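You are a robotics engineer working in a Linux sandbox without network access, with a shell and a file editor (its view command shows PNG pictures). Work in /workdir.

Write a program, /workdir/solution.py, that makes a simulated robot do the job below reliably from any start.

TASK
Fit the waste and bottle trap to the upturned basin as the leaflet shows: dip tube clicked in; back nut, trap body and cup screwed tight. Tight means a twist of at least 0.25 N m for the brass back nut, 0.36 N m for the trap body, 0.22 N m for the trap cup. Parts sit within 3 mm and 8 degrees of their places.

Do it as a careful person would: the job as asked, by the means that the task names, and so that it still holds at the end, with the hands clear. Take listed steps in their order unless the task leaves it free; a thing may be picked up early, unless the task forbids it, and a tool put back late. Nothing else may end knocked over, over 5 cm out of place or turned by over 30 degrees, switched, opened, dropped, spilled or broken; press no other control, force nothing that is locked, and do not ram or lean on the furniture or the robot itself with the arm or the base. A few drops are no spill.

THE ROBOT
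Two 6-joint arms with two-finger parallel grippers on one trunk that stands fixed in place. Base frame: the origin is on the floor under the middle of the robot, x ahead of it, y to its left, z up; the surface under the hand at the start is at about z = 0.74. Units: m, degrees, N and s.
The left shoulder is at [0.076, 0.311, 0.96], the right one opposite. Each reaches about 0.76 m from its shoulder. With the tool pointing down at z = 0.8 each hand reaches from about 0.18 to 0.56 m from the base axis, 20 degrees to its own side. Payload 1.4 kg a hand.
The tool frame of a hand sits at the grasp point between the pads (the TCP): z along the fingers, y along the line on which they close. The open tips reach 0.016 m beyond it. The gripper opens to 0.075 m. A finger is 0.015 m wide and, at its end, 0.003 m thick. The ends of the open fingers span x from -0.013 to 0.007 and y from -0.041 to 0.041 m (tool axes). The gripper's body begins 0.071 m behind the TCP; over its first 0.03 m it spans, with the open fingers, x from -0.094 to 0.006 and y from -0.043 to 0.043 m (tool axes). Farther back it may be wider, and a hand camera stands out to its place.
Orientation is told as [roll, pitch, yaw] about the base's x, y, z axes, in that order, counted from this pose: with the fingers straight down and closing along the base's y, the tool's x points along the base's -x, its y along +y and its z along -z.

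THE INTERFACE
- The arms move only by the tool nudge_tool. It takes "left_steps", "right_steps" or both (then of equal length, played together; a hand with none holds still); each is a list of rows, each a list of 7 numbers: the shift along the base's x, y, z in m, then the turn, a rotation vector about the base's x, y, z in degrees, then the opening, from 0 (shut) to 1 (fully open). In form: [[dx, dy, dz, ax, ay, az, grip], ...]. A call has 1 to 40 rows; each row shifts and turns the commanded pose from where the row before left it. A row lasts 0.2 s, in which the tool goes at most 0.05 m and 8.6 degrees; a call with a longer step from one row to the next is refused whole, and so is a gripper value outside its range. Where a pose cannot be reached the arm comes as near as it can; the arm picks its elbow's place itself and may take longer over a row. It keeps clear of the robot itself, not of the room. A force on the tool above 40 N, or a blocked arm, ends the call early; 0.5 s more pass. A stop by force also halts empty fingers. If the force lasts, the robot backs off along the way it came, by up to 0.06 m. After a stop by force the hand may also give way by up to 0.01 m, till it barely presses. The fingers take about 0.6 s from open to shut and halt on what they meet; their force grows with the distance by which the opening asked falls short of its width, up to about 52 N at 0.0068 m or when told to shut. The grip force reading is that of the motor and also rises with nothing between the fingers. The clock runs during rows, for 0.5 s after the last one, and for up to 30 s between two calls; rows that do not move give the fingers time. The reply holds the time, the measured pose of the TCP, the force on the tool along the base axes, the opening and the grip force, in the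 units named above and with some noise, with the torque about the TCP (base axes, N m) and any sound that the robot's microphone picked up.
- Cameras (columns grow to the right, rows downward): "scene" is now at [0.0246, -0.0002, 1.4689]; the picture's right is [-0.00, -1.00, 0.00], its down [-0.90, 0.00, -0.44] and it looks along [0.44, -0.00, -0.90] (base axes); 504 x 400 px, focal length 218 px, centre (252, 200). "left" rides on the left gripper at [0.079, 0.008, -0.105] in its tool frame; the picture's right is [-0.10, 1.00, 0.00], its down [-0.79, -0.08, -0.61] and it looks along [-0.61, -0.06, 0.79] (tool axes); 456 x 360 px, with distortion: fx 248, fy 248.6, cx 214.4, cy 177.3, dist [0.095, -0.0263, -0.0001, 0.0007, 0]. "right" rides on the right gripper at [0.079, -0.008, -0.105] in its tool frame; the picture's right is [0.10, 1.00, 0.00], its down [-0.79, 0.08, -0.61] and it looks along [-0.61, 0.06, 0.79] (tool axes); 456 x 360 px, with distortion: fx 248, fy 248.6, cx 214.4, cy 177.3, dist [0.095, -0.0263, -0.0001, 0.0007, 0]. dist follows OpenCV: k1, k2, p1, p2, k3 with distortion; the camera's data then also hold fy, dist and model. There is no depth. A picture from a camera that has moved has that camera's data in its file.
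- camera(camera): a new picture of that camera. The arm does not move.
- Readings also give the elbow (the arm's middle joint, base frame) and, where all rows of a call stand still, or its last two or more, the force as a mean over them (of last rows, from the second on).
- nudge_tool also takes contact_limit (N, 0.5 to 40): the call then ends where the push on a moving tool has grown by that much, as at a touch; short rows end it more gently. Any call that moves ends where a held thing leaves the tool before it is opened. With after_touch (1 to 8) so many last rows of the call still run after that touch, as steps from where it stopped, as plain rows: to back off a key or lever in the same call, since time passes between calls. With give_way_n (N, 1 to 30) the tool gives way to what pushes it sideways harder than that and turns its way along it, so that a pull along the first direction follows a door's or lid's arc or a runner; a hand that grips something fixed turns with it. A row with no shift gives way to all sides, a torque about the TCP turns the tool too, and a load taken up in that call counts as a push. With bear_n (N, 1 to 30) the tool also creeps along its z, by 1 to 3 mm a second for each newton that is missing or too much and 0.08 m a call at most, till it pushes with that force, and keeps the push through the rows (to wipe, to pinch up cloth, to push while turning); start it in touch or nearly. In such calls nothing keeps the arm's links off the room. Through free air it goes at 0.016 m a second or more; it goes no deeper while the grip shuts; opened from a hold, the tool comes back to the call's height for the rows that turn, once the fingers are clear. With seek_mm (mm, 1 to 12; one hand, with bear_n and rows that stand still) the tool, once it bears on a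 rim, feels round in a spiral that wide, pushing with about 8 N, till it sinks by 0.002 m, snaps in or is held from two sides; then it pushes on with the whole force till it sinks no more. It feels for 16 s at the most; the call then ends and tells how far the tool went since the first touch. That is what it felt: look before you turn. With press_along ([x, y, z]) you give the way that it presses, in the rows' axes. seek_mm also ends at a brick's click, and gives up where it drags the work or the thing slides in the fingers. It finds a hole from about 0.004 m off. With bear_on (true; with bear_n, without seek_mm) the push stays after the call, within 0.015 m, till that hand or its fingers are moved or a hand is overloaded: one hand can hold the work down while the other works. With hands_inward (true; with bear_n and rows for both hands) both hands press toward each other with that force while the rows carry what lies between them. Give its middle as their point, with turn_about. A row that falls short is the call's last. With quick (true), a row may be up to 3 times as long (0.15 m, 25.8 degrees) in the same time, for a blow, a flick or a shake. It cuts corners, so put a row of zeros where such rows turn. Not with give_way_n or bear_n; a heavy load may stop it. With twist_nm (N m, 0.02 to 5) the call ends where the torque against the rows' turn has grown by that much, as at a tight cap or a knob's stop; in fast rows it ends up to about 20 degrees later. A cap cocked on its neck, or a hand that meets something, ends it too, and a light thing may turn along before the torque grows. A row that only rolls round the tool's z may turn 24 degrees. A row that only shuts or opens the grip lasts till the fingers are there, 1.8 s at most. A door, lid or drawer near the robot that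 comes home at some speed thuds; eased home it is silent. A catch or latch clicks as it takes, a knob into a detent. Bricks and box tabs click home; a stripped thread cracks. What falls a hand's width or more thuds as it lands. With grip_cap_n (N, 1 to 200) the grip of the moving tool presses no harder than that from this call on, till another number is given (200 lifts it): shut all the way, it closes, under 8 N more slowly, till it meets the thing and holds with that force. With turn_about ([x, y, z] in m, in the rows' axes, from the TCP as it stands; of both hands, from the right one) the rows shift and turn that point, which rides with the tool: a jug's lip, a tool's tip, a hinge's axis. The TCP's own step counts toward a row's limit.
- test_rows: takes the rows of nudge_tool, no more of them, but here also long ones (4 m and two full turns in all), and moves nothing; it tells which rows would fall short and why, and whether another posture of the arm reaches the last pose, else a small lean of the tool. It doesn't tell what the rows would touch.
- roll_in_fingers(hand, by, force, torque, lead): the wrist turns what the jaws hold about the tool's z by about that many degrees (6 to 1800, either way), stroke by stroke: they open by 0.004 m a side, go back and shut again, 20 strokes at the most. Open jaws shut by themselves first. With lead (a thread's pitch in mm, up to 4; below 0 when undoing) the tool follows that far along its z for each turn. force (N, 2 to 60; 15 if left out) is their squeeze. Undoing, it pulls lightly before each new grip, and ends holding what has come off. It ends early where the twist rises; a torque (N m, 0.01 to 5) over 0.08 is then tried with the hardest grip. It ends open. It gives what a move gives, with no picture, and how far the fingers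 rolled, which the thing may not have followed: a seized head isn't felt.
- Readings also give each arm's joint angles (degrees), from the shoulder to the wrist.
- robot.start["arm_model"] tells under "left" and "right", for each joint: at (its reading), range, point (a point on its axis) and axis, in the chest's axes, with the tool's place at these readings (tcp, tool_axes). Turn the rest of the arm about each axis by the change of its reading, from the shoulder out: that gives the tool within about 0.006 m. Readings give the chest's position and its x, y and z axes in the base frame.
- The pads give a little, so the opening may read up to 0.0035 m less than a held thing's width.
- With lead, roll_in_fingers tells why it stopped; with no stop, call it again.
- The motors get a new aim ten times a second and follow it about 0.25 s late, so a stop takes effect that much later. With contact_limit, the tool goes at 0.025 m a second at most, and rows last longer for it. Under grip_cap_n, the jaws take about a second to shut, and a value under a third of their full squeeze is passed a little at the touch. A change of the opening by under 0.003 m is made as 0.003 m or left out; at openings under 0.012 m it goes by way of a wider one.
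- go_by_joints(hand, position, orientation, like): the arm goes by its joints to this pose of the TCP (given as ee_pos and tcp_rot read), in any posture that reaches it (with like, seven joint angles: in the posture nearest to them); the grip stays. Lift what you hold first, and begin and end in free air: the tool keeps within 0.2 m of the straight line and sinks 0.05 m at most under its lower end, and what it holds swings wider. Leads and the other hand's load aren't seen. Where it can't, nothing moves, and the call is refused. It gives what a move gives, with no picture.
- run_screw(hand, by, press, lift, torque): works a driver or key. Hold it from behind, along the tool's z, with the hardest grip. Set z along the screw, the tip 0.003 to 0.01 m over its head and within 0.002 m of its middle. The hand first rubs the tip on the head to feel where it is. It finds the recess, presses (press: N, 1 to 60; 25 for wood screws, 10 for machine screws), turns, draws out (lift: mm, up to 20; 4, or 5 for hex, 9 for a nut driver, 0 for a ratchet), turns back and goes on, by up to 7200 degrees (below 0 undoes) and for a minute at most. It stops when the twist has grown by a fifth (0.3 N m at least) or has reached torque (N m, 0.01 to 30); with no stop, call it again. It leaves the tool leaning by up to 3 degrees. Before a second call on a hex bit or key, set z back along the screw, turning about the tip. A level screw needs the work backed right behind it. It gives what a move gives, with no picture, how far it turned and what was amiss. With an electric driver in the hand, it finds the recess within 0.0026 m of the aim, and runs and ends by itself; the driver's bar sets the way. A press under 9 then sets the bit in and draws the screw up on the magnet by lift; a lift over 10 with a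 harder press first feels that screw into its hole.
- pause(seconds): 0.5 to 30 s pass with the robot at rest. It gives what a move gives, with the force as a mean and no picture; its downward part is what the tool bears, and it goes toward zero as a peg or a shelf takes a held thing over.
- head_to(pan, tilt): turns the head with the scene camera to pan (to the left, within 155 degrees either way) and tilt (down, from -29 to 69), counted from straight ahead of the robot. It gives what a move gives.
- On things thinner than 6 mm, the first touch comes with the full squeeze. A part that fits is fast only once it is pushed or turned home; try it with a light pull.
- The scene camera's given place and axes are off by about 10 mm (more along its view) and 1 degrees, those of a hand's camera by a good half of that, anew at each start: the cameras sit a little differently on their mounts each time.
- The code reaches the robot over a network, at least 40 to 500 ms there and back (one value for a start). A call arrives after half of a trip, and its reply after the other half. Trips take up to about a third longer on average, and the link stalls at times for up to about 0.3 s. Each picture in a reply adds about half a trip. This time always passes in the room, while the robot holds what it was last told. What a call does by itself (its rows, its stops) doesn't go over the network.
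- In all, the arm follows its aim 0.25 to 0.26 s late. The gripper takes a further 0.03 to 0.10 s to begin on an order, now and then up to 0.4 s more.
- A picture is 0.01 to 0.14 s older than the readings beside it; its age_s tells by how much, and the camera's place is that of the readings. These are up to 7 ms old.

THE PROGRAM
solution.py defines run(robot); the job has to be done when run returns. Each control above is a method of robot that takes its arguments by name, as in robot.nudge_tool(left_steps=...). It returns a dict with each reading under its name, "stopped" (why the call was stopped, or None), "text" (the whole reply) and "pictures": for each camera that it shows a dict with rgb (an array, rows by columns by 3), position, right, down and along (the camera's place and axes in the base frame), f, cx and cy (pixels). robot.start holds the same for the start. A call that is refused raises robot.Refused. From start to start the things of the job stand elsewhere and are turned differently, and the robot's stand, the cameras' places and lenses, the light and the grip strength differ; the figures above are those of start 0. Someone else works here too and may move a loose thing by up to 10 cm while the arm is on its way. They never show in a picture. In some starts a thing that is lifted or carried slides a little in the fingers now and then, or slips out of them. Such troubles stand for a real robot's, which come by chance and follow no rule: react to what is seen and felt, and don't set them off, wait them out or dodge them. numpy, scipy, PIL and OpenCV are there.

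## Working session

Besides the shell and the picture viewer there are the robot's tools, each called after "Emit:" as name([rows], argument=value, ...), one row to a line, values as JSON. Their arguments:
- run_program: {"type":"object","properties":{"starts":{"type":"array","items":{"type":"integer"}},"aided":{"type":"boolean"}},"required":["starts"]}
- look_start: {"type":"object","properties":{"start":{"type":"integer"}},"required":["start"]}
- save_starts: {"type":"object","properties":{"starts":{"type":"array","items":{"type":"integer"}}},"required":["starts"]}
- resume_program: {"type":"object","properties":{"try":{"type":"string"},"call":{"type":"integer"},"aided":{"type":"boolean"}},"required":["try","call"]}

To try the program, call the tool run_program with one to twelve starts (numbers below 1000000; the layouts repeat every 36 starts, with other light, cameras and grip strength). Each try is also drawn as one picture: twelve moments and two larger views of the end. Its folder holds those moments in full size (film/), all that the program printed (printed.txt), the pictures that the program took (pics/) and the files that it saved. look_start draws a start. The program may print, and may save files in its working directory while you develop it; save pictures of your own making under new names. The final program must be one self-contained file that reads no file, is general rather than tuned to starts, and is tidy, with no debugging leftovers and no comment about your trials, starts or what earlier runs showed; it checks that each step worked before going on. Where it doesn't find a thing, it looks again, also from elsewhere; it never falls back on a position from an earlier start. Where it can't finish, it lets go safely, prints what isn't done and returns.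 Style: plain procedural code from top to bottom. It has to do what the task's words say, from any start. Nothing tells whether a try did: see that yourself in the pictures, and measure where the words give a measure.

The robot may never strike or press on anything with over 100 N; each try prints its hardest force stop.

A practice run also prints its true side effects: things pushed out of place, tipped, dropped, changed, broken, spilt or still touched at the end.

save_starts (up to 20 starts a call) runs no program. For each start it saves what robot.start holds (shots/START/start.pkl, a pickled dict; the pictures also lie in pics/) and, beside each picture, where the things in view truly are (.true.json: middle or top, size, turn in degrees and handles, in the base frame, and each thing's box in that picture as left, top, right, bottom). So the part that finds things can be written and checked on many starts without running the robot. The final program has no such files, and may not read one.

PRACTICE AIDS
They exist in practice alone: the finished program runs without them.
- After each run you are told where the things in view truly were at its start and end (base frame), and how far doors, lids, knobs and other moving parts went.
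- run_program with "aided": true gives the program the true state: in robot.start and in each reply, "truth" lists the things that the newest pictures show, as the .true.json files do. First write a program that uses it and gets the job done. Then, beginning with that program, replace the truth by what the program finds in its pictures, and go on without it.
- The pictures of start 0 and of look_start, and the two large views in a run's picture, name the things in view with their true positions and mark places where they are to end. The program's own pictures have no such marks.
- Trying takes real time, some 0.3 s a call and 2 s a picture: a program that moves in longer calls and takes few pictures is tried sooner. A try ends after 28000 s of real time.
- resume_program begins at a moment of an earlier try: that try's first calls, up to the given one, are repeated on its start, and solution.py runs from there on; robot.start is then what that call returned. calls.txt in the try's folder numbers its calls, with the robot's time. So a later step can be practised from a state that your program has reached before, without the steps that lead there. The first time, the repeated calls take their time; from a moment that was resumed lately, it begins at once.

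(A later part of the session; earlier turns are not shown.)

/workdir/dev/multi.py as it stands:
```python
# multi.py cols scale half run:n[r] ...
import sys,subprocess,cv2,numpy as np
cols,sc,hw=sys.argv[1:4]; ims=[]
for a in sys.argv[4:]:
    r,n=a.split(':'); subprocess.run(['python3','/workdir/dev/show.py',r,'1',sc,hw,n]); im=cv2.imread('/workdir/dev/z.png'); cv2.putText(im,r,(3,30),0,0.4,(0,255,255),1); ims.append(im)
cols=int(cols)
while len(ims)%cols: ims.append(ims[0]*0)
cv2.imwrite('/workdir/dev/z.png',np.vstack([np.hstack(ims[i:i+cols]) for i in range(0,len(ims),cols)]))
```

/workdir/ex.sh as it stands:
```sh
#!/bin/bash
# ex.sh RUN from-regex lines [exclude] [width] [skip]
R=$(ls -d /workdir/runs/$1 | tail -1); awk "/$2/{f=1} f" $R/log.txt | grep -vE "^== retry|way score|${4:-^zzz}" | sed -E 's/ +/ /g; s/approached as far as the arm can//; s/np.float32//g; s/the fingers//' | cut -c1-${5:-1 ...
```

```bash
cd /workdir; ./ex.sh 102_start314 '^== red' 110 '' 130
```

```text
== red call 363 t963 17:46 cpu 34
 plan red left cost 4/4 tilt 20 hd -86
 seen 69 red 0.65 1.00 raw z 751.9 lean 1.8 [555.7 345.1 753.3] {off -1 1 -0 y-84/-80}
 seen 70 red 0.63 1.00 raw z 752.7 lean 1.8 [555.4 342.5 753.7] {off -2 -2 0 y-84/-80}
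 held 71 0.58 [1.4 -0.0 0.9] tip 2.2 w 23.0 
 held 72 0.60 [-0.2 0.1 0.3] tip 0.3 w 23.0 
 stack 72 0.68 97 [1.1 -1.5 -0.3] raw [1.1 -1.6 -0.0] lean 0.6
 truly {-2 0 879 t3 y-19}
 held 73 0.53 [0.4 -0.5 -0.4] tip 0.4 w 23.0 
 stack 73 0.53 114 [-0.3 -0.7 0.1] raw [-0.3 -0.7 0.1] lean 0.1
 glance 74 laid {0 -2 878 t2 y-20}
 glance 75 free {0 -1 871 t1 y-20}
 glance 76 pinched 41.0 {0 0 870 t0 y-20}
 glance 77 pinched 41.0 {0 0 870 t0 y-20}
 stack 78 0.64 107 [-0.8 1.4 -0.6] raw [-0.6 1.3 -0.7] lean 0.4
 seated red 78 True 0.67 [-0.8 -0.0 -0.2] lean 2.0 {0 0 870 t0 y-20} 
== body call 412 t1110 17:47 cpu 37
 plan body right cost 6/0 tilt 40 hd -31 -> [500.0 -280.0] up
 seen 79 body 0.64 0.94 raw z 765.6 lean 88.6 [522.3 -280.9 765.6] {off -6 -3 0 y-118/151}
 seen 80 body 0.65 0.94 raw z 765.8 lean 88.6 [522.0 -280.6 765.8] {off -6 -3 0 y-118/151}
 held 81 0.69 [-1.4 0.9 1.9] tip 0.9 w 50.9 
 held 82 0.73 [0.0 0.1 -0.2] tip 0.2 w 50.9 
 plan body right cost 4/0 tilt 35 hd 2
 seen 83 body 0.71 0.99 raw z 738.9 lean 0.1 [502.9 -273.6 739.6] {off -4 -6 -1 y165/164}
 seen 84 body 0.72 0.99 raw z 738.3 lean 0.2 [502.2 -273.2 739.0] {off -5 -5 -1 y165/164}
 held 85 0.70 [-2.6 0.5 -0.3] tip 0.4 w 50.9 
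 viewpoint [-50.0 60.0 44.0] hidden 0.04 slant 49
 held 86 0.55 [-0.1 0.1 -0.1] tip 0.2 w 50.9 
 stack 86 0.41 30 [0.0 0.0 0.0] raw [2.5 5.0 -4.0] lean 0.2
 find stack again
 stack 87 0.57 54 [1.3 -3.0 0.1] raw [1.6 -2.0 -0.9] lean 0.5
 viewpoint [-50.0 60.0 44.0] hidden 0.04 slant 49
 held 88 0.56 [-0.1 0.0 -0.1] tip 0.1 w 50.9 
 stack 88 0.55 72 [-2.7 4.9 0.7] raw [-2.0 6.0 2.6] lean 0.7
 truly {-9 -7 906 t3 y-140}
 held 89 0.56 [1.2 -0.1 -0.4] tip 1.4 w 50.9 
 stack 89 0.56 54 [-0.9 -0.4 -0.7] raw [-0.9 -0.5 -0.7] lean 0.3
 drawn [-0.4 -1.8 0.0] hu 1.7 deg 60
 held 90 0.56 [-0.0 1.1 -0.4] tip 1.0 w 51.2 
 pulled up 8.1 of 12.0 [-6.5, -7.5, -4.6]
 TROUBLE the body did not catch its thread
 stack 91 0.56 82 [0.5 -2.4 0.3] raw [0.2 -3.6 1.3] lean 0.9
 seated red 91 False 0.26 [0.1 1.0 -1.5] lean 0.7 {72 -11 852 t2 y51} None
 stack 92 0.58 71 [0.1 -0.9 0.6] raw [-4.5 -3.2 5.9] lean 0.1
 seated red 92 False 0.22 [-1.3 0.3 -1.9] lean 1.0 {1 -74 852 t5 y-24} None
 stack 93 0.60 72 [1.2 -1.8 -0.7] raw [0.0 -5.5 3.0] lean 0.2
 seated red 93 False 0.19 [-2.0 -4.2 1.6] lean 0.5 {58 -43 855 t3 y20} None
 held 94 0.58 [0.1 -0.1 -0.4] tip 0.1 w 51.2 
 aside 5
 held 95 0.69 [0.0 0.2 0.0] tip 0.1 w 51.2 
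 stack 96 0.53 119 [-2.8 4.2 0.1] raw [-2.9 2.8 1.7] lean 0.8
 seated red 96 False 0.27 [-0.0 0.8 -3.0] lean 0.4 {21 -243 741 t0 y-14} None
 stack 97 0.63 112 [-0.0 -1.8 0.2] raw [-0.6 -1.8 0.9] lean 0.5
 seated red 97 False 0.21 [-4.5 0.6 0.1] lean 0.3 {21 -243 741 t0 y-14} None
 stack 98 0.49 122 [3.1 -1.5 0.8] raw [1.6 -2.5 2.9] lean 0.6
 seated red 98 False 0.18 [-3.3 -2.1 -0.1] lean 0.4 {21 -243 741 t0 y-14} None
 find again red [465.8 21.1 869.5]
 nothing 99 at [466.0 22.1 873.6] 0.27 1.00 False
 nothing 99 at [464.6 22.1 830.1] 0.36 1.00 False
 nothing 100 at [466.0 22.1 873.6] 0.51 1.00 False
 nothing 100 at [464.6 22.1 830.1] 0.14 1.00 False
 nothing 101 at [466.0 22.1 873.6] 0.26 1.00 False
 nothing 101 at [464.6 22.1 830.1] 0.37 1.00 False
 nothing 102 at [466.0 22.1 873.6] 0.20 1.00 False
 nothing 102 at [464.6 22.1 830.1] 0.58 1.00 False
 nothing 103 at [466.0 22.1 873.6] 0.48 1.00 False
 nothing 103 at [464.6 22.1 830.1] 0.53 1.00 False
 nothing 104 at [466.0 22.1 873.6] 0.29 1.00 False
 nothing 104 at [464.6 22.1 830.1] 0.29 1.00 False
 anchor [-2.8 -1.6 -10.7] None
 nothing 106 at [720.0 48.0 740.0] 0.11 1.00 False
 nothing 107 at [552.0 564.0 740.0] 0.16 1.00 False
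 nothing 108 at [452.0 -524.0 740.0] 0.19 1.00 False
 nothing 109 at [672.0 -424.0 740.0] 0.13 1.00 False
 nothing 110 at [634.6 22.1 758.8] 0.50 1.00 False
 nothing 111 at [549.6 169.3 758.8] 0.50 1.00 False
 nothing 112 at [379.6 169.3 758.8] 0.41 1.00 False
 seen 113 red 0.48 1.00 raw z 761.4 lean 86.9 [270.6 -72.5 761.4] 
 plan red right cost 42/20 tilt -38 hd -45
 seen 114 red 0.55 1.00 raw z 783.3 lean 79.4 [260.8 -62.0 783.3] 
 plan red right cost 21/2 tilt -37 hd -44
 seen 115 red 0.50 1.00 raw z 781.3 lean 75.6 [256.7 -63.4 781.3] 
 seen 116 red 0.58 1.00 raw z 786.2 lean 76.8 [256.7 -64.3 786.2] 
 held 117 0.58 [8.4 2.9 4.8] tip 0.6 w 24.0 
 aside 23
 held 118 0.53 [10.7 1.6 9.8] tip 5.5 w 24.0 
 TROUBLE the red was held too loosely
 plan red right cost 13/11 tilt 25 hd -4
 NOT seen 119 red 0.02 1.00 None 
 find again red [464.6 -341.0 740.0] [462.2 -340.8 780.6] [256.7 -64.3 786.2]
 nothing 120 at [463.2 -341.0 758.8] 0.51 1.00 False
 nothing 121 at [255.3 -64.3 758.8] 0.63 1.00 False
 nothing 123 at [552.0 564.0 740.0] 0.17 1.00 False
 nothing 124 at [446.6 -528.0 758.8] 0.51 1.00 False
 nothing 125 at [732.0 40.0 740.0] 0.11 1.00 False
 seen 126 red 0.59 1.00 raw z 761.7 lean 79.0 [700.8 -414.2 761.7] 
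 plan red right cost 81/59 tilt -55 hd 109
 NOT seen 127 red 0.12 1.00 None 
 find again red [700.8 -417.1 762.2] [464.6 -341.0 740.0] [462.2 -340.8 780.6] [256.7 -64.3 786.2]
 nothing 128 at [699.4 -417.1 758.8] 0.41 1.00 False
 nothing 129 at [463.2 -341.0 758.8] 0.55 1.00 False
 nothing 130 at [255.3 -64.3 758.8] 0.39 1.00 False
 seen 132 red 0.66 1.00 raw z 755.4 lean 73.0 [429.6 -622.0 755.4] 
 TROUBLE the red is out of reach
 find again red [429.6 -622.0 755.4] [700.8 -417.1 762.2] [464.6 -341.0 740.0] [462.2 -340.8 780.6]
 nothing 133 at [428.2 -622.0 758.8] 0.63 1.00 False
 nothing 134 at [699.4 -417.1 758.8] 0.53 1.00 False
 nothing 135 at [463.2 -341.0 758.8] 0.41 1.00 False
 seen 136 red 0.53 1.00 raw z 770.8 lean 83.3 [267.5 52.6 770.8] 
 plan red left cost 44/22 tilt -21 hd 49
```

```bash
cd /workdir; python3 dev/multi.py 4 1 200 102_start314:88 102_start314:89 102_start314:90 102_start314:91 102_start314:94 102_start314:95 102_start314:113 102_start314:116; grep -n "seen.* red" runs/102_start314/log.txt | cut -c1-110 | sed -n '3,40p'
```

```text
180:  seen 113 red 0.48 1.00 raw z 761.4 lean 86.9 [270.6 -72.5 761.4] 
182:  seen 114 red 0.55 1.00 raw z 783.3 lean 79.4 [260.8 -62.0 783.3] 
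184:  seen 115 red 0.50 1.00 raw z 781.3 lean 75.6 [256.7 -63.4 781.3] 
185:  seen 116 red 0.58 1.00 raw z 786.2 lean 76.8 [256.7 -64.3 786.2] 
192:  NOT seen 119 red 0.02 1.00 None 
199:  seen 126 red 0.59 1.00 raw z 761.7 lean 79.0 [700.8 -414.2 761.7] 
202:  NOT seen 127 red 0.12 1.00 None 
208:  seen 132 red 0.66 1.00 raw z 755.4 lean 73.0 [429.6 -622.0 755.4] 
215:  seen 136 red 0.53 1.00 raw z 770.8 lean 83.3 [267.5 52.6 770.8] 
217:  seen 137 red 0.57 1.00 raw z 769.0 lean 77.4 [260.7 62.7 769.0] 
219:  seen 138 red 0.57 1.00 raw z 752.0 lean 72.2 [262.0 70.8 752.0] 
220:  seen 139 red 0.55 1.00 raw z 751.1 lean 71.6 [261.8 76.4 751.1] 
227:  seen 141 red 0.44 1.00 raw z 762.7 lean 73.0 [324.1 26.6 762.7] 
229:  seen 142 red 0.41 1.00 raw z 749.5 lean 69.2 [330.2 19.0 749.5] 
230:  seen 143 red 0.43 1.00 raw z 749.4 lean 70.2 [328.7 17.2 749.4] 
238:  seen 144 red 0.47 1.00 raw z 771.8 lean 89.8 [272.2 -76.0 771.8] 
240:  seen 145 red 0.54 1.00 raw z 771.6 lean 83.5 [268.0 -75.4 771.6] 
241:  seen 146 red 0.59 1.00 raw z 774.9 lean 83.9 [267.7 -71.7 774.9] 
248:  NOT seen 149 red 0.02 1.00 None 
251:  seen 151 red 0.57 1.00 raw z 758.9 lean 84.7 [266.8 -70.5 758.9] 
253:  seen 152 red 0.57 1.00 raw z 758.7 lean 76.9 [265.2 -69.7 758.7] 
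254:  seen 153 red 0.52 1.00 raw z 750.1 lean 76.1 [266.4 -76.9 750.1] 
265:  seen 162 red 0.45 1.00 raw z 762.8 lean 74.1 [417.1 -111.2 762.8] 
267:  seen 163 red 0.40 1.00 raw z 777.8 lean 69.6 [422.6 -117.7 777.8] 
268:  seen 164 red 0.38 1.00 raw z 777.0 lean 69.5 [419.8 -118.5 777.0] 
275:  NOT seen 167 red 0.03 1.00 None 
279:  seen 171 red 0.63 1.00 raw z 769.7 lean 73.8 [424.3 -627.2 769.7] 
281:  NOT seen 172 red 0.11 1.00 None 
283:  seen 173 red 0.58 1.00 raw z 766.7 lean 67.3 [422.5 -710.9 766.7] 
295:  seen 183 red 0.56 1.00 raw z 760.6 lean 87.7 [524.0 -565.0 760.6] 
297:  seen 184 red 0.65 1.00 raw z 744.9 lean 84.9 [514.8 -553.4 744.9] 
300:  seen 185 red 0.43 1.00 raw z 730.5 lean 87.9 [490.6 -554.8 730.5] 
313:  seen 195 red 0.57 1.00 raw z 751.7 lean 78.5 [499.9 -553.2 751.7] 
316:  NOT seen 196 red 0.13 1.00 None 
320:  seen 198 red 0.64 1.00 raw z 746.2 lean 65.5 [429.3 -729.5 746.2] 
328:  seen 204 red 0.66 1.00 raw z 748.4 lean 73.4 [430.8 -582.7 748.4] 
332:  seen 205 red 0.65 1.00 raw z 747.9 lean 79.2 [471.4 -553.6 747.9] 
335:  NOT seen 206 red 0.24 1.00 None 
```

View /workdir/dev/z.png

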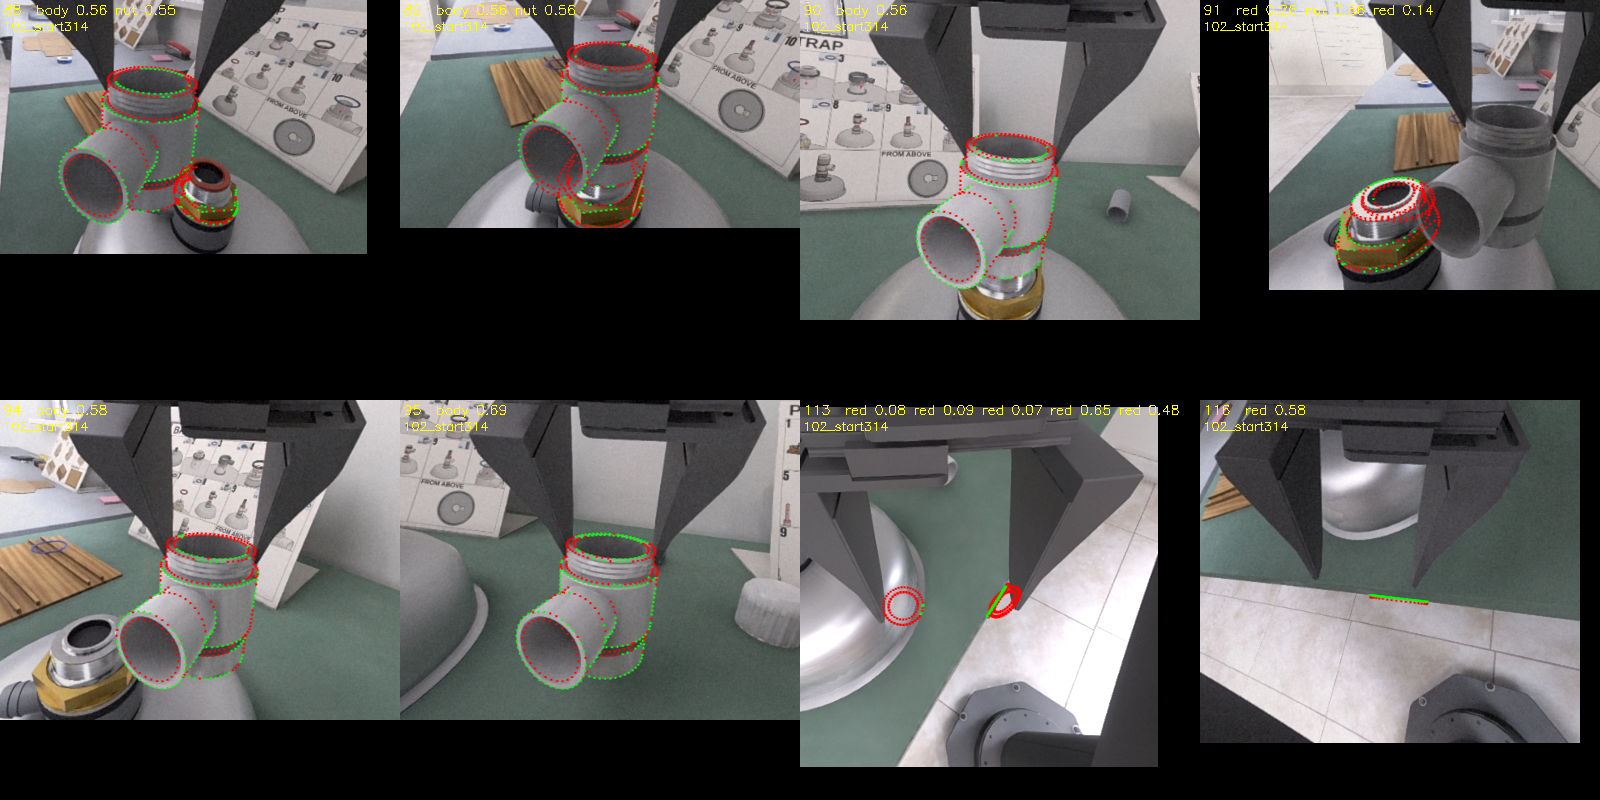

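```bash
cd /workdir; ./ex.sh 102_start293 '^== first' 75 'nothing' 120; grep -c "body did not catch" runs/0[89]*/log.txt runs/10*/log.txt | grep -v ':0'
```

```text
== first rubber call 45 t104 17:38 cpu 15
 plan first rubber left cost 4/1 tilt 30 hd -76
 seen 15 first rubber 0.87 1.00 raw z 752.4 lean 0.5 [458.3 291.3 753.6] {off -4 3 -0 y-82/-77}
 plan first rubber left cost 4/1 tilt 30 hd -77
 seen 16 first rubber 0.85 1.00 raw z 753.1 lean 0.3 [458.3 292.8 753.6] {off -4 5 -0 y-82/-77}
 seen 17 first rubber 0.87 1.00 raw z 753.5 lean 0.4 [458.0 293.1 753.7] {off -4 5 -0 y-82/-78}
 held 18 0.79 [-0.3 -0.1 -1.0] tip 0.3 w 45.7 
 held 19 0.74 [0.0 0.0 0.2] tip 0.3 w 45.7 
 waste 19 left 0.81 0.81 [-2.2 5.3 0.3] z 872.0 raw 874.2 b -0.37
 truly {1 -2 882 t0 y-14}
 held 20 0.67 [0.1 -0.0 -0.1] tip 0.2 w 45.7 
 waste 20 left 0.58 0.29 [1.8 1.4 2.7] z 874.7 raw 874.7 b -0.37
 held 21 0.51 [0.3 -1.3 -0.5] tip 8.1 w 58.0 
 down
 held 22 0.30 [0.4 0.0 0.4] tip 3.1 w 58.3 unseen
 jammed [-2.3 -2.7 30.2] 7.3 {1 -1 850 t21 y-41}
 held 23 0.38 [-2.2 -2.0 -2.1] tip 8.6 w 58.3 
 truly {5 -1 868 t7 y-14}
 held 24 0.40 [1.1 1.9 0.8] tip 8.3 w 58.3 
 waste 24 left 0.39 0.00 [0.2 3.8 -6.5] z 868.2 raw 868.2 b -0.37
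 held 25 0.61 [-5.1 2.1 6.8] tip 15.1 w 58.3 unseen
 held 26 0.56 [0.3 -0.0 0.1] tip 2.8 w 58.3 unseen
 truly {5 -1 864 t28 y-12}
 held 27 0.55 [-1.7 3.0 -4.1] tip 23.4 w 58.3 
 waste 27 left 0.47 0.00 [0.2 0.8 0.9] z 869.1 raw 869.1 b -0.37
 reanchor [ 0.4 0.8 0.3 2.3 -0.1 0.1]
 OFF [1.2 -1.6 3.1] [ 0. 0.2 0.1 0.7 -0.1 -0.1]
 held 28 0.58 [6.3 -1.3 -6.2] tip 34.7 w 58.3 
 held 29 0.52 [-0.9 -0.2 0.3] tip 16.6 w 58.3 
 TROUBLE the first rubber has slid in 
 held 30 0.83 [-1.4 0.1 1.1] tip 21.1 w 58.3 
 aside inf
 find again first rubber [360.4 179.0 773.3] [531.2 39.6 914.0] [458.0 293.1 753.7]
 seen 31 first rubber 0.67 1.00 raw z 776.9 lean 80.8 [441.9 243.6 776.9] {off 76 67 8 y-114/52}
 plan first rubber left cost 10/1 tilt -44 hd 102
 seen 32 first rubber 0.68 1.00 raw z 768.9 lean 83.9 [464.3 251.0 768.9] {off 99 74 0 y-114/18}
 plan first rubber left cost 13/1 tilt -34 hd 106
 seen 33 first rubber 0.65 1.00 raw z 751.4 lean 82.7 [461.9 250.8 751.4] {off 96 74 -17 y-114/89}
 seen 34 first rubber 0.67 1.00 raw z 746.4 lean 86.9 [455.2 253.3 746.4] {off 90 76 -22 y-114/99}
 OFF [2.9 -1.5 4.1] [ 0. 0.8 0.2 -0.5 -0.6 -0.2]
 TROUBLE the hand does not get down to the first rubber
 plan first rubber left cost 49/29 tilt -28 hd 106
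 NOT seen 35 first rubber 0.32 1.00 ((0.10315871), (0.08604622)) {off 90 76 -22 y-114/99}
 find again first rubber [455.2 253.3 746.4] [360.4 179.0 773.3] [531.2 39.6 914.0] [458.0 293.1 753.7]
 seen 37 first rubber 0.63 1.00 raw z 779.8 lean 81.3 [443.2 240.6 779.8] {off 78 63 11 y-114/51}
 plan first rubber left cost 10/3 tilt -44 hd 106
 seen 38 first rubber 0.68 1.00 raw z 765.3 lean 86.7 [452.7 246.7 765.3] {off 87 70 -4 y-114/18}
 NOT seen 39 first rubber 0.18 1.00 None {off 87 70 -4 y-114/18}
 TROUBLE the first rubber is no longer under the hand
 find again first rubber [452.7 246.7 765.3] [455.2 253.3 746.4] [360.4 179.0 773.3] [531.2 39.6 914.0]
 seen 41 first rubber 0.66 1.00 raw z 771.8 lean 81.7 [444.3 242.3 771.8] {off 79 65 3 y-114/49}
 plan first rubber left cost 18/1 tilt -32 hd 106
 NOT seen 42 first rubber 0.71 1.00 ((0.072502136), (0.09380388)) {off 79 65 3 y-114/31}
 find again first rubber [444.3 242.3 771.8] [452.7 246.7 765.3] [455.2 253.3 746.4] [360.4 179.0 773.3]
 seen 43 first rubber 0.76 1.00 raw z 759.3 lean 73.5 [431.3 315.4 759.3] {off -3 -145 3 y-81/24}
 plan first rubber left cost 43/26 tilt -18 hd 6
 seen 44 first rubber 0.78 1.00 raw z 764.0 lean 71.9 [429.5 316.4 764.0] {off -5 -144 8 y-81/22}
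 seen 45 first rubber 0.75 1.00 raw z 759.9 lean 73.9 [433.6 314.6 759.9] {off -1 -146 4 y-81/24}
 held 46 0.00 [0.0 0.0 0.0] tip 0.0 w 45.0 unseen
 TROUBLE the first rubber slipped out of 
 find again first rubber [435.4 314.5 814.6] [433.6 314.6 759.9] [433.6 314.6 759.9]
board [481.6 362.3 740.0] 99 0.11
 seen 59 first rubber 0.32 1.00 raw z 738.9 lean 4.2 [434.6 471.2 753.9] {off -2 10 -0 y-81/0}
 plan first rubber left cost 8/5 tilt 30 hd 35
 seen 60 first rubber 0.73 1.00 raw z 756.4 lean 0.7 [432.6 468.0 754.6] {off -4 7 1 y-81/59}
 seen 61 first rubber 0.72 1.00 raw z 753.7 lean 0.4 [431.0 470.2 753.9] {off -6 9 -0 y-81/59}
 !! c227 stopped in row 3 (left hand): the held thing left the tool
 held 62 0.71 [-0.7 0.0 -0.3] tip 0.2 w 41.0 
 held 63 0.78 [-3.9 -0.6 -13.0] tip 20.8 w 46.1 
 waste 63 left 1.00 1.00 [-7.8 -2.4 3.2] z 872.2 raw 874.0 b -0.38
 held 64 0.00 [0.0 0.0 0.0] tip 0.0 w 46.1 unseen
 TROUBLE the first rubber slipped out of 
 waste 65 left 0.83 0.83 [0.2 1.2 -0.2] z 872.0 raw 871.2 b -0.32
 seated first rubber 65 False 0.13 [4.6 0.3 -3.2] lean 1.2 {-161 136 769 t90 y-114} None
 waste 66 left 1.00 1.00 [0.8 -2.0 -0.9] z 871.2 raw 871.5 b -0.27
runs/082_start29/log.txt:1
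runs/082_start31/log.txt:2
runs/097_start221/log.txt:1
runs/098_start250/log.txt:1
runs/102_start314/log.txt:1
```

```bash
cd /workdir; sed -n '/^def ways_to_lie(/,/^def note_axis(/p' src/s4_find.py | head -190; grep -n '^def ' src/s4_find.py
```

```text
14:def overview(tilt=55):
26:def board_shadow(view):
36:def read_table(view):
50:def from_above(values, height=0.0):
55:def ring_mean(values, inner, outer):
61:def wooden():
66:def find_basin():
73:def find_board():
87:def find_basin_and_board():
102:def follow_board(place):
113:def unexplained():
121:def map_clutter():
136:def likely_places():
150:def nearer_hands(p):
154:def lying_at(name, middle, yaw, side=1):
162:def laid_flat(name, c, A):
170:def ways_to_rest(name, place):
177:def overturned(name, c, A):
182:def ways_to_fall(name, place):
201:def ways_to_hang(key):
209:def is_leaning(name, A):
213:def is_perched(name, c, A):
218:def is_borne(name, c, A):
228:def middle_of(name, c, A):
232:def is_lying(name, A):
236:def is_overturned(name, A):
240:def colour_fits(view, name, fit):
252:def believable(view, name, fit):
258:def level_at(place):
264:def on_rails(c):
268:def note_place(view, key, fit):
286:def move_board(shift, Y=np.eye(3), but=None):
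294:def sight(view, key, span):
318:def recognise(view, choices, span, others=()):
348:def view_of(place, reach):
355:def on_axis(z):
360:def stack(but=None):
365:def set_axis(c):
372:def note_axis(view, point, level, trust, normal=None):
382:def sight_waste(view, span):
396:def survey():
```

```bash
cd /workdir; sed -n '154,353p' src/s4_find.py
```

```text
def lying_at(name, middle, yaw, side=1):
    """The pose of a long part on its side. side: 1 with the trap body's outlet to the left of its axis, else -1."""
    z = yawed(yaw)[:, 0]
    x = np.cross(UP, z) * side
    A = turn(z * side * np.radians(DROOP[name])) @ np.c_[x, np.cross(z, x), z]
    return at_height(middle, TABLE + AXIS_HEIGHT[name]) - z * HEIGHT[name] / 2, A


def laid_flat(name, c, A):
    """The resting pose on the table that is nearest to this one."""
    if is_lying(name, A):
        return lying_at(name, middle_of(name, c, A), yaw_of(A[:, 2]), -1 if A[2, 1] < 0 else 1)
    flat = at_height(c, TABLE), yawed(yaw_of(A[:, 0]))
    return overturned(name, *flat) if is_overturned(name, A) else flat


def ways_to_rest(name, place):
    """Poses in which a part may be laid out on the table or the board."""
    if name in ('body', 'tube'):
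        return [lying_at(name, place, yaw) for yaw in range(0, 180 if name == 'tube' else 360, 15)]
    return [(at_height(place, level_at(place)), yawed(yaw)) for yaw in range(0, SYMMETRY[name] or 1, 20)]


def overturned(name, c, A):
    """A part's pose when it is upside down in the same place."""
    return c + A[:, 2] * HEIGHT[name], A * [1, -1, -1]


def ways_to_fall(name, place):
    """Groups of poses in which a part may have come to rest at this place and height: any side up, or leaning."""
    yaws, tipped = range(0, 360, 15), lambda degrees: turn([0, np.radians(degrees), 0])
    groups = [[yawed(yaw) for yaw in range(0, SYMMETRY[name] or 1, 20)]]
    if name in THREAD_START:
        groups.append([A @ tipped(180) for A in groups[0]])
    if name in DROOP:
        groups.append([lying_at(name, place, yaw, side)[1] for yaw in yaws for side in (1, -1)[:1 + (name == 'body')]])
    if name == 'body':
        groups.append([yawed(yaw) @ tipped(lean) for yaw in yaws for lean in (35, 157)])
    elif name not in DROOP:
        spins = dict(nut=(0, 30), collar=(0, 90, 180, 270)).get(name, (0,))
        for leans in (((18, 60), (36, 36), (54, 30)), ((72, 24), (90, 24))):  # from one side, two leans may look alike
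            groups.append([yawed(yaw) @ tipped(lean) @ yawed(spin) for lean, step in leans
                           for yaw in range(0, 180 if lean == 90 and name != 'nut' else 360, step) for spin in spins])
    middles = [[(place - A[:, 2] * HEIGHT[name] / 2, A) for A in group] for group in groups]
    return [[(c + UP * (place[2] - part_points(name, c, A)[:, 2].min()), A) for c, A in group] for group in middles]


def ways_to_hang(key):
    """Poses in which a part may have stuck on the waste."""
    name = kind(key)
    leans = [np.eye(3)] + [turn(np.radians(lean) * v) for lean in (12, 26, 42) for v in yawed(np.arange(0, 360, 60))[..., 0]]
    return [(on_axis(z), B @ yawed(yaw)) for z in (SEAT[key] + 0.003, TOP[key] - 0.012)
            for B in leans[:7 if SYMMETRY[name] else None] for yaw in range(0, SYMMETRY[name] or 1, 30)]


def is_leaning(name, A):
    return 10 < lean_of(A[:, 2]) < (70 if name in DROOP else 91)


def is_perched(name, c, A):
    """Whether a part lies otherwise than flat on the table or the board."""
    return is_leaning(name, A) or apart(c, S['things']['basin'][0]) < 0.115


def is_borne(name, c, A):
    """Whether a part in this pose rests on something, neither sunk into it nor afloat. A leaning ring needs a prop."""
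    X, lean = part_points(name, c, A)[:, :3], lean_of(A[:, 2])
    gaps = np.min([distance(SHAPE[kind(key)], *S['things'][key], X) for key in S['things']], 0)
    propped = (gaps[X[:, 2] > X[:, 2].mean()].min() < 0.016 or lean < 30 and level_at(X).max() > TABLE
               or name in DROOP or lean > 65 and (name in LOOSE or apart(c, on_axis(0)) > 0.12))
    reflection = name == 'red' and apart(c, on_axis(0)) < 0.026 and c[2] < WASTE_TOP - 0.014
    return -0.012 < min(gaps.min(), gap_to_ground(X).min()) < 0.016 and (propped or not is_leaning(name, A)) and not reflection


def middle_of(name, c, A):
    return c + A[..., 2] * HEIGHT[name] / 2


def is_lying(name, A):
    return name in DROOP and lean_of(A[:, 2]) > 50


def is_overturned(name, A):
    return name in THREAD_START and A[2, 2] < -0.3


def colour_fits(view, name, fit):
    """Whether the pixels that a fit covers have the part's colour."""
    core = (shadow(view, fit['shape'], fit['c'], fit['A']) > 0) & (view['free'] > 0)
    if core.sum() < 30:
        return False
    around = (cv2.dilate(core.astype(np.uint8), np.ones((15, 15))) > core) & (view['free'] > 0)
    tan, light = [np.median(v[core]) - np.median(v[around]) for v in (view['warm'] - view['cool'], view['light'])]
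    fit['dbg2'] = tan, light  # dev
    grey = np.median((view['warm'] - view['cool'])[core]) - view['neutral'] < 0.25
    return dict(nut=tan > 0.3, rubber=light < -0.1, white=light > -0.05, blue=tan < -0.2, red=True).get(name, grey)


def believable(view, name, fit):
    """A part in shade takes on the table's green: a very good outline makes up for that."""
    agrees = fit['agreement'] > min(0.55, 1.65 - 2 * fit['match']) if name in ('tube', 'body', 'cup') else fit['agreement'] > 0.55
    return fit['match'] > 0.3 and agrees and fit['seen'] > 25 and colour_fits(view, name, fit)


def level_at(place):
    """The height at which a thing rests there: on the table, or on the rails of the board."""
    c, A = S['board']
    return np.where((abs((place - c) @ A)[..., :2] < BOARD).all(-1), RAIL_TOP, TABLE)


def on_rails(c):
    return level_at(c) == RAIL_TOP and abs(c[2] - RAIL_TOP) < 0.007


def note_place(view, key, fit):
    """Take a fit as the place of a resting part, and learn about the arm from it."""
    name, c, A = kind(key), fit['c'], fit['A']
    label, trust = f'{key} {S["visit"]}', fit['match'] + 0.3
    S['match'][key] = max(fit['match'], S['match'].get(key, 0))
    if is_perched(name, c, A):
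        S['things'][key] = c, A
    elif is_lying(name, A):
        middle = learn(view, label, middle_of(name, c, A), TABLE + AXIS_HEIGHT[name], trust)
        A = placed(view)['R'] @ view['R'].T @ A
        S['things'][key] = laid_flat(name, middle - A[:, 2] * HEIGHT[name] / 2, A)
    else:
        up = np.sign(A[2, 2])
        c = learn(view, label, c, level_at(c) + HEIGHT[name] * (up < 0), trust, A[:, 2])
        S['things'][key] = c, yawed(yaw_of(placed(view)['R'] @ view['R'].T @ A[:, 0])) * [1, up, up]
    say('  seen', view['n'], key, '%.2f %.2f' % (fit['match'], fit['agreement']), 'raw z %.1f lean %.1f' % (fit['c'][2] * 1e3, lean_of(fit['A'][:, 2])), mm(c), true_off(key))  # dev


def move_board(shift, Y=np.eye(3), but=None):
    middle, axes = S['board']
    for key, (c, A) in S['things'].items():
        if key in ON_BOARD and key != but and level_at(c) == RAIL_TOP:
            S['things'][key] = middle + shift + Y @ (c - middle), Y @ A
    S['board'] = middle + shift, Y @ axes


def sight(view, key, span):
    """Find a resting part again, near its last place and about as it was turned."""
    name, (c, A) = kind(key), S['things'][key]
    view = read_table(view) if name in LOOSE else view
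    middle, turns = middle_of(name, c, A), (0, -15, 15) if SYMMETRY[name] or is_lying(name, A) else (0,)
    poses = [helix(c, A, middle, degrees, 0) for degrees in turns]
    fit = locate(view, name, poses, span, (0.015, 4, span / 2), stack())
    doubts = [poses] if span < 0.03 and fit['match'] < 0.55 else []
    may_have_tumbled = name in THREAD_START and key in S['handled'] and not is_lying(name, A)
    if may_have_tumbled and lean_of(unit(middle - view['eye'])) > 15 and min(fit['match'], fit['agreement'] - 0.35) < 0.55:
        doubts.append([overturned(name, c1, A1 @ yawed(spin)) for c1, A1 in poses for spin in (0, 30)[:1 + (name == 'nut')]])
    for others in doubts:
        wide = locate(view, name, others, 0.03, (0.015, 4, 0.015), stack())
        fit = wide if wide['match'] + wide['agreement'] > fit['match'] + fit['agreement'] + 0.08 else fit
    if not believable(view, name, fit):
        say('  NOT seen', view['n'], key, '%.2f %.2f' % (fit['match'], fit['agreement']), fit.get('dbg2'), true_off(key))  # dev
        return False
    note_place(view, key, fit)
    shift = at_height(S['things'][key][0] - c, 0)
    if key in ON_BOARD and level_at(c) == RAIL_TOP and np.linalg.norm(shift) < 0.03:
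        move_board(shift, but=key)
    return True


def recognise(view, choices, span, others=()):
    """Which of these parts, each with a group of possible poses, is in the picture. Notes where it is."""
    found, table = [], read_table(view)
    for key, poses in choices:
        name = kind(key)
        seen = table if name in LOOSE else view
        fit = locate(seen, name, poses, span, (0.02, 6, 0.014), others)
        if is_perched(name, fit['c'], fit['A']):
            spins = [(fit['c'], fit['A'] @ yawed(spin)) for spin in range(0, SYMMETRY[name] or 1, 15)]
            fit = locate(seen, name, spins, 0.008, (0.01, 6, 0.006), others)
        c, A, match = fit['c'], fit['A'], fit['match']
        middle, leaning = middle_of(name, c, A), is_leaning(name, A)
        rivals = [k for k in S['things'] if kind(k) in HEIGHT and (k not in S['fitted'] or kind(k) == name) and
                  np.linalg.norm((middle - middle_of(kind(k), *S['things'][k])) * [1, 1, 3 * (k not in LOOSE or k in S['fitted'])]) < 0.03]
        known = any(k in S['fitted'] or S['match'].get(k, 1) > match - 0.15 for k in rivals)
        known |= (leaning or match < 0.6) and sum(apart(c, place) < 0.015 for place in S['mirages']) > 1
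        sure = not is_perched(name, c, A) or match > 0.42 and is_borne(name, c, A)
        sure &= on_grid(S['edge'], middle + [0.01, 0, 0]) > 0 and (match > 0.55 or on_grid(S['clutter'][1][0], middle) > 0.02)
        say('    group %.2f %.2f' % (match, fit['agreement']), mm(c), 'lean %.0f' % angle_between(A[:, 2], UP), sure, known) if DEV['quiet'] == 'print' else None  # dev
        if believable(seen, name, fit) and sure and not known:
            found.append((match + fit['agreement'] - 0.12 * leaning, key, fit, rivals))
    say('  nothing', view['n'], 'at', mm(poses[0][0]), '%.2f %.2f' % (fit['match'], fit['agreement']), known) if not found else None  # dev
    if found:
        _, key, fit, rivals = max(found, key=lambda f: f[0])
        for rival in rivals:  # it was taken for another part, on worse grounds
            del S['things'][rival]
        note_place(view, key, fit)
    return bool(found)


def view_of(place, reach):
    for hand in nearer_hands(place):
        view = look_at(hand, place, reach)
        if view:
            return view
```

```bash
cd /workdir; python3 dev/multi.py 4 1 200 102_start293:20 102_start293:21 102_start293:22 102_start293:23 102_start293:30 102_start293:31 102_start293:33 102_start293:44; sed -n '/^def passes_step(/,/^def lay_red(/p' src/s7_fit.py; sed -n '/^def round_out(/,/^def passes_step(/p' src/s7_fit.py;  sed -n '/^def set_aside(/,/^def take(/p' src/s6_handle.py
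```

```text
def passes_step(hand, key):
    """Carry a part down past the step in the stack. Where it does not go, it is taken back up to where it was."""
    lowest = max(STEP[key] - 0.01, SEAT[key] - 0.001 + tips_below(hand))
    depth = held_pose(hand)[0][2] - held_up_by(hand) - on_axis(min(lowest, STEP[key] - 0.007))[2]
    spiral(hand, 12, depth)
    spy(hand, 'step %.1f tips %.1f' % (held_up_by(hand) * 1e3, tips_below(hand) * 1e3))  # dev
    tipped, (c, A) = check_held(hand), held_pose(hand)
    if c[2] < on_axis((lowest + STEP[key]) / 2)[2] and max(tipped, lean_of(A[:, 2])) < 10:
        return True
    spiral(hand, -12, -depth)
    return False


def ease_over(hand, key):
    """Work a part past the step with short strokes: taken off the stack, a soft ring would fall out of the fingers."""
    heading = bearing(hand, on_axis(0)) + HEADING
    for _ in range(3 if key == 'tube' else 12):  # the tube's foot is hidden in the body: it is better taken out and seen again
        for see in (check_held, look_closely):  # the stack is sighted only once a stroke has taken up the joints' play
            see(hand)
            insist_on_grasp(hand)
            height = STEP[key] + np.clip(tips_below(hand) + 0.001, 0.005, 0.008)
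            if lean_of(held_pose(hand)[1][:, 2]) > 8:
                go(hand, *over_axis(hand, heading, height)[:2], step=0.0015)
            come_to(hand, *over_axis(hand, heading, height, 0.001 * (key == 'blue')), 0, S['line']['bias'], 0.0008, 0.2)
        spy(hand, 'lined')  # dev
        if passes_step(hand, key):
            return
        S['misses'] += 1
    raise RuntimeError(f'the {key} does not go down')


def slide_on(hand, key):
    """Washers, the collar and the blue ring are carried all the way down: dropped, they would jam."""
    name, fresh = kind(key), not is_threaded(hand)
    if fresh:
        if name == 'rubber' and S['misses'] and width(hand) < SQUEEZED[name] - 0.0025:  # too narrow to go over
            set_grip(hand, SQUEEZED[name])
        heading, under = aim(hand), tips_below(hand)
        line_up(hand, heading, TOP[key] + under + 0.004)
        (round_out if name in SQUEEZED else lower)(hand, under + (0.018 if name == 'blue' else 0.013))
    if name == 'blue':
        set_grip(hand, SQUEEZED[name], 45)
    past = name != 'blue' and fresh and passes_step(hand, key)
    for tries_left in (2, 1, 0):
        if not past:
            ease_over(hand, key)
        rest = max(0, held_pose(hand)[0][2] - tips_below(hand) - on_axis(SEAT[key] + 0.001)[2])
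        spiral(hand, 10, rest)
        say('    down')  # dev
        check_held(hand)
        c, A = held_pose(hand)
        past = c[2] < on_axis(SEAT[key] + 0.011)[2] and lean_of(A[:, 2]) < 7
        if past or not tries_left:
            return let_go(hand, 0.07)
        say('    jammed', mm(c - on_axis(SEAT[key])), '%.1f' % lean_of(A[:, 2]), true_rel(name, c[2]))  # dev
        spiral(hand, -10, -rest - 0.005)


def lay_red(hand):
def round_out(hand, depth):
    """Lower a ring that is pressed oval, gently, till what it goes over has made it round."""
    steps = int(depth / 0.005) + 1
    for _ in range(steps):
        spiral(hand, 2, depth / steps)
        spy(hand, 'w %.1f hu %.1f side %s' % (width(hand) * 1e3, held_up_by(hand) * 1e3, mm((pose(hand)[0] - S['line']['p']) @ yawed(heading_of(pose(hand)[1])))))  # dev
        if held_up_by(hand) > 0.0035:
            say('    lowered, held up %.1f w %.1f' % (held_up_by(hand) * 1e3, width(hand) * 1e3))  # dev
            break
    if width(hand) < 0.054:
        missed(f'the {S["held"][hand][0]} did not go over')


def passes_step(hand, key):
def set_aside(hand):
    """Put what a hand holds down on a free spot."""
    key, c, A = S['held'][hand]
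    if kind(key) in ('tube', 'cup'):
        A = A @ yawed(yaw_of(-A[2]) - 90)
    S['held'][hand], S['things'][key] = (key, c, A), (held_pose(hand)[0], np.eye(3))
    cost, _, *place = plan_shift(key, [dict(hand=hand, cost=0, across=S['across'], hold=(c, A))])
    del S['things'][key]
    say('  aside %.0f' % cost)  # dev
    if cost < 150:
        put_down(hand, *place)
    else:
        put_down_askew(hand)


def sits_firmly(hand):
    """Whether a part is still deep and straight enough in the fingers to be fitted."""
    key, c, A = S['held'][hand]
    height, tips = HEIGHT[kind(key)], ((finger_points(width(hand))[:, :3] - c) @ A[:, 2]).min()
    return height - tips > min(0.005, height / 2) and fitting_cost(hand, key, (c, A)) < 100


def take(key):
```

View /workdir/dev/z.png

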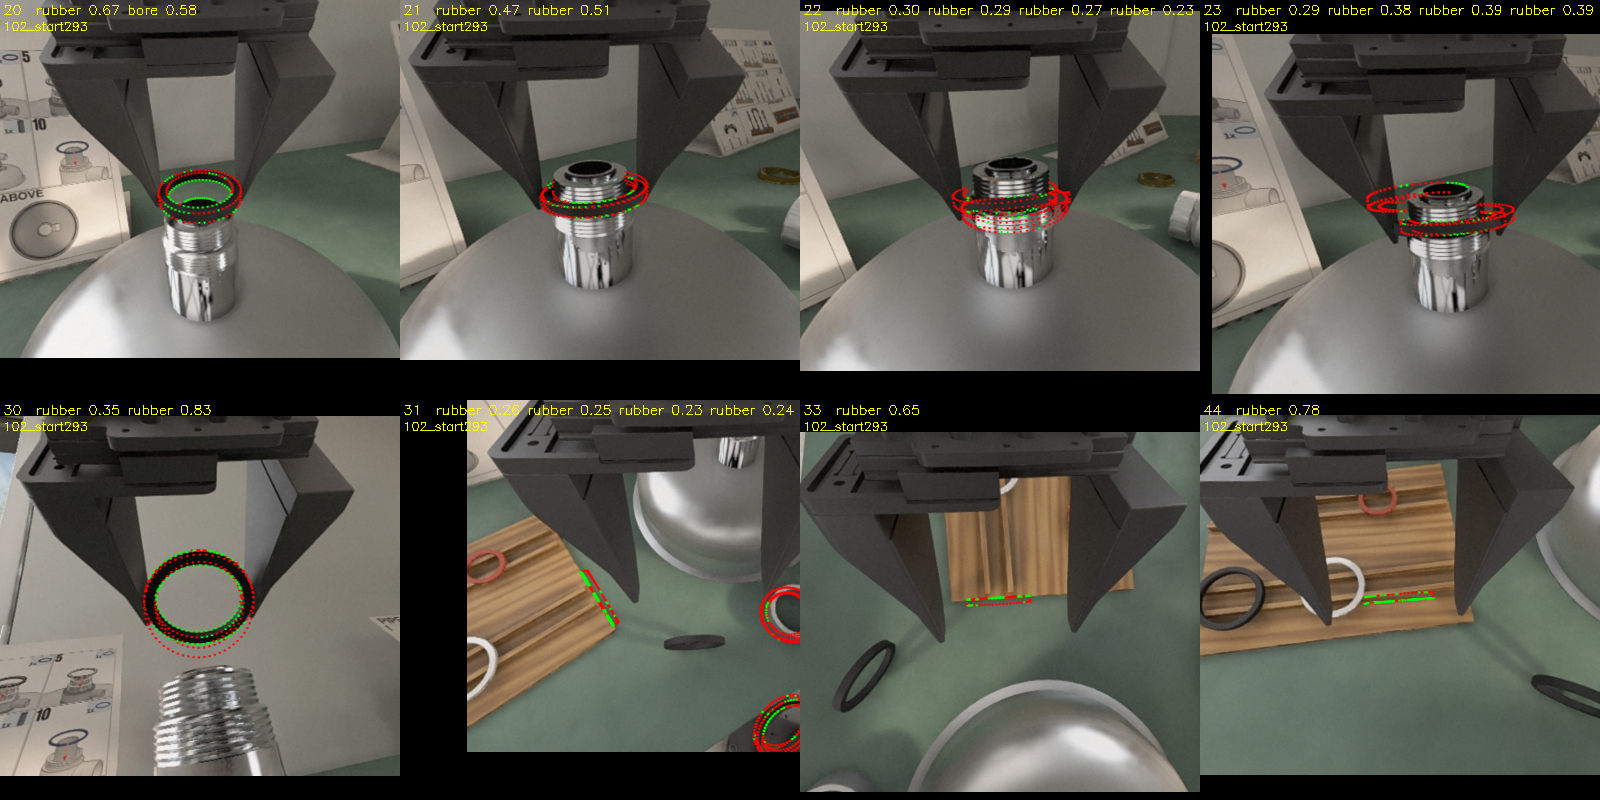

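```bash
cd /workdir; cat dev/e7.py; sed -n '/^def look_for(/,$p' src/s6_handle.py; sed -n '/^def put_down_askew(/,/^def set_aside/p' src/s6_handle.py; sed -n '/^def make_view(/,/^def /p' src/s2_vision.py; sed -n '/^def read_table(/,/^def /p' src/s4_find.py; grep -n "^LOOSE\|^DROOP\|^SQUEEZED" src/*.py; grep -h "seen .* lean [6-9][0-9]" runs/099*/log.txt runs/10[01]*/log.txt | grep -v "body\|tube" | cut -c1-110 | head -20
```

```text
from sol import *
import sys,time,glob,sol
R,key=sys.argv[1:3]; key=key.replace('_',' ')
call=max(int(f.split('_')[-1][:-4]) for f in glob.glob('/workdir/runs/%s*/state_*.pkl'%R))
for a in sys.argv[3:]:
    restore(None,R,call); DEV['quiet']='print'
    n=int(a.rstrip('b')); v=load_view(R,n); S.update(mirages=[],sightings=[],visit=0,touched=0,surveyed=True); S['things'].pop(key,None); t=time.time()
    def note_place(view,key,fit):
        S['things'][key]=fit['c'],fit['A']; print('FOUND',n,'%.2f %.2f %d'%(fit['match'],fit['agreement'],fit['seen']),mm(fit['c']),'lean %.0f'%angle_between(fit['A'][:,2],UP),true_off(key))
    sol.note_place=note_place
    if a.endswith('b'): recognise(v,[(key,ways_to_hang(key))],0.025,stack()) or recognise(without_known(v),[(key,g) for g in ways_to_fall(kind(key),on_axis(0.81))],0.09)
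    else:
        d=v['axes'][2]; p,Rr=v['p'],v['R']; g=Rr@unit(np.array([-0.37,0,0.93])); place=v['eye']+g*(0.74-v['eye'][2])/g[2]
        recognise(without_known(v),[(key,g) for g in ways_to_fall(kind(key),at_height(place,level_at(place)))],0.1)
def look_for(key, place):
    place = at_height(place, level_at(place))
    view, fallen = view_of(place, 0.28), key in S['handled'] and any(apart(place, lost) < 0.25 for lost in S['trail'][key])
    groups = ways_to_fall(kind(key), place) if fallen else [ways_to_rest(kind(key), place)]
    return view and recognise(without_known(view), [(key, poses) for poses in groups], 0.1)


def look_on_basin(key):
    """Look whether a part hangs on the stack, leans on it or lies beside it."""
    beside = [(key, poses) for poses in ways_to_fall(kind(key), on_axis(SEAT['first rubber']))]
    for hand in nearer_hands(on_axis(0)):
        for reach, side, slant in ((0.17, 50, 45), (0.17, -45, 45), (0.22, 0, 10)):
            view = look_at(hand, on_axis(TOP[key] - 0.025), reach, side, slant)
            if view and (recognise(view, [(key, ways_to_hang(key))], 0.025, stack())
                         or recognise(without_known(view), beside, 0.09)):
                return True
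    return False


def find_again(key):
    """Look for a part where it was last seen or lost, then where the head sees something, then everywhere."""
    say(' find again', key, *[mm(p) for p in S['trail'][key][::-1][:4]])  # dev
    S['visit'] += 1
    trail, axis = [], on_axis(TABLE)
    for place in reversed(S['trail'][key]):
        if all(apart(place, other) > 0.06 for other in trail):
            trail.append(place)
    on_basin = [apart(place, axis) < 0.12 for place in trail[:4]]
    misled = sum(apart(place, axis) < 0.12 for place in S['mirages']) > 1  # by the basin's reflections
    for place, there in zip(trail, on_basin):
        if not misled and look_on_basin(key) if there else look_for(key, follow_board(place) if level_at(place) == RAIL_TOP else place):
            return
    overview()
    beside = list(axis + 0.17 * yawed(np.arange(0, 360, 60))[..., 0]) * any(on_basin)
    everywhere = sorted(GRID[25:150:35, 60:-60:40].reshape(-1, 3), key=lambda p: apart(p, (trail + [axis])[0]))
    if not any(look_for(key, place) for place in likely_places()[:4] + beside + everywhere) and not look_on_basin(key):
        raise RuntimeError(f'the {key} was not found')
def put_down_askew(hand):
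    """A part that is held too far askew to be laid flat is let go when its lowest point is at the table."""
    (key, c, _), points = S['held'][hand], load_points(hand)
    spots, cost = free_spots(key)
    R = tilted(bearing(hand, spots), 15)
    p = spots - at_height(R @ c, 0) + UP * (0.003 - (points[:, :3] @ R[0, 2]).min())
    best = (cost + posture_cost(hand, p, R) + 20 * abs(apart(spots, SHOULDER[hand]) - 0.38)).argmin()
    move_to(hand, p[best] + UP * 0.045, R[best])
    stroke(hand, p[best], R[best], spots[best])
    let_go(hand, 0.05)
    S['trail'][key].append(S['things'].pop(key)[0])


def set_aside(hand):
def make_view(picture):
    rgb = picture['rgb'].astype(np.float32)
    tint = np.log(cv2.GaussianBlur(rgb, (0, 0), 1.0) + 4)
    return dict(edge_maps(cv2.GaussianBlur(np.sqrt(rgb + 8) * 16, (0, 0), 0.8)), grey=rgb.mean(2),
                linear=cv2.GaussianBlur((rgb / 255) ** 2.2, (0, 0), 0.5),
                warm=tint[..., 0] - tint[..., 1], cool=tint[..., 2] - tint[..., 1], light=tint.mean(2),
                eye=np.array(picture['position'], float),
                axes=Rotation.from_matrix([picture['right'], picture['down'], picture['along']]).as_matrix(),
                f=np.array([picture['f'], picture.get('fy', picture['f'])]),
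                centre=np.array([picture['cx'], picture['cy']]), k=np.array(picture.get('dist', [0, 0]))[:2],
                free=np.pad(np.ones(np.subtract(rgb.shape[:2], 6), np.float32), 3))


def project(view, X):
def read_table(view):
    """Adds to a view what differs from the table's green, and where the bare table should be seen."""
    rows, columns = np.indices(view['grey'].shape)
    X = on_level(view, np.dstack([columns, rows]), TABLE)
    past_plate = gap_to_plate(X + (view['eye'] - X) * np.clip((0.857 - TABLE) / (view['eye'][2] - TABLE), 0, 1)) > 0.006
    free = view['free'] * past_plate
    area = (abs(X[..., 0] - 0.45) < 0.3) & (abs(X[..., 1]) < 0.8) & (free > 0)
    bare = on_grid(S['edge'], X) > 0 if 'edge' in S else np.ones_like(area)
    if 'basin' in S['things']:
        sight_lines = X[..., None, :] + (view['eye'] - X)[..., None, :] * np.linspace(0.02, 0.7, 12)[:, None]
        bare &= (distance(SHAPE['basin'], *S['things']['basin'], sight_lines).min(-1) > 0.008) & (board_shadow(view) == 0)
    return dict(view, off=off_table(view, area), bare=bare, free=free)


def from_above(values, height=0.0):
src/s4_find.py:8:LOOSE = ('collar', 'nut', 'body', 'tube', 'cup')
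src/s5_grasp.py:4:SQUEEZED = dict(rubber=0.046, red=0.024, blue=0.0361)  # soft rings are held by pressing them oval
  seen 2 blue 0.86 1.00 raw z 777.0 lean 89.9 [451.0 263.8 777.0] {off 10 -8 1 y-87/145}
  seen 4 blue 0.78 1.00 raw z 775.8 lean 89.9 [451.9 263.8 775.8] {off 11 -8 -0 y-87/10}
  seen 51 blue 0.87 1.00 raw z 776.8 lean 89.5 [451.7 263.6 776.8] {off 11 -8 1 y-87/3}
  seen 2 blue 0.92 1.00 raw z 777.0 lean 89.8 [450.7 263.6 777.0] {off 10 -8 1 y-87/155}
  seen 3 blue 0.81 1.00 raw z 776.6 lean 89.6 [457.2 261.9 776.6] {off 12 -10 1 y-87/-177}
  seen 4 blue 0.82 1.00 raw z 776.9 lean 89.9 [457.1 263.1 776.9] {off 12 -9 1 y-87/-40}
```

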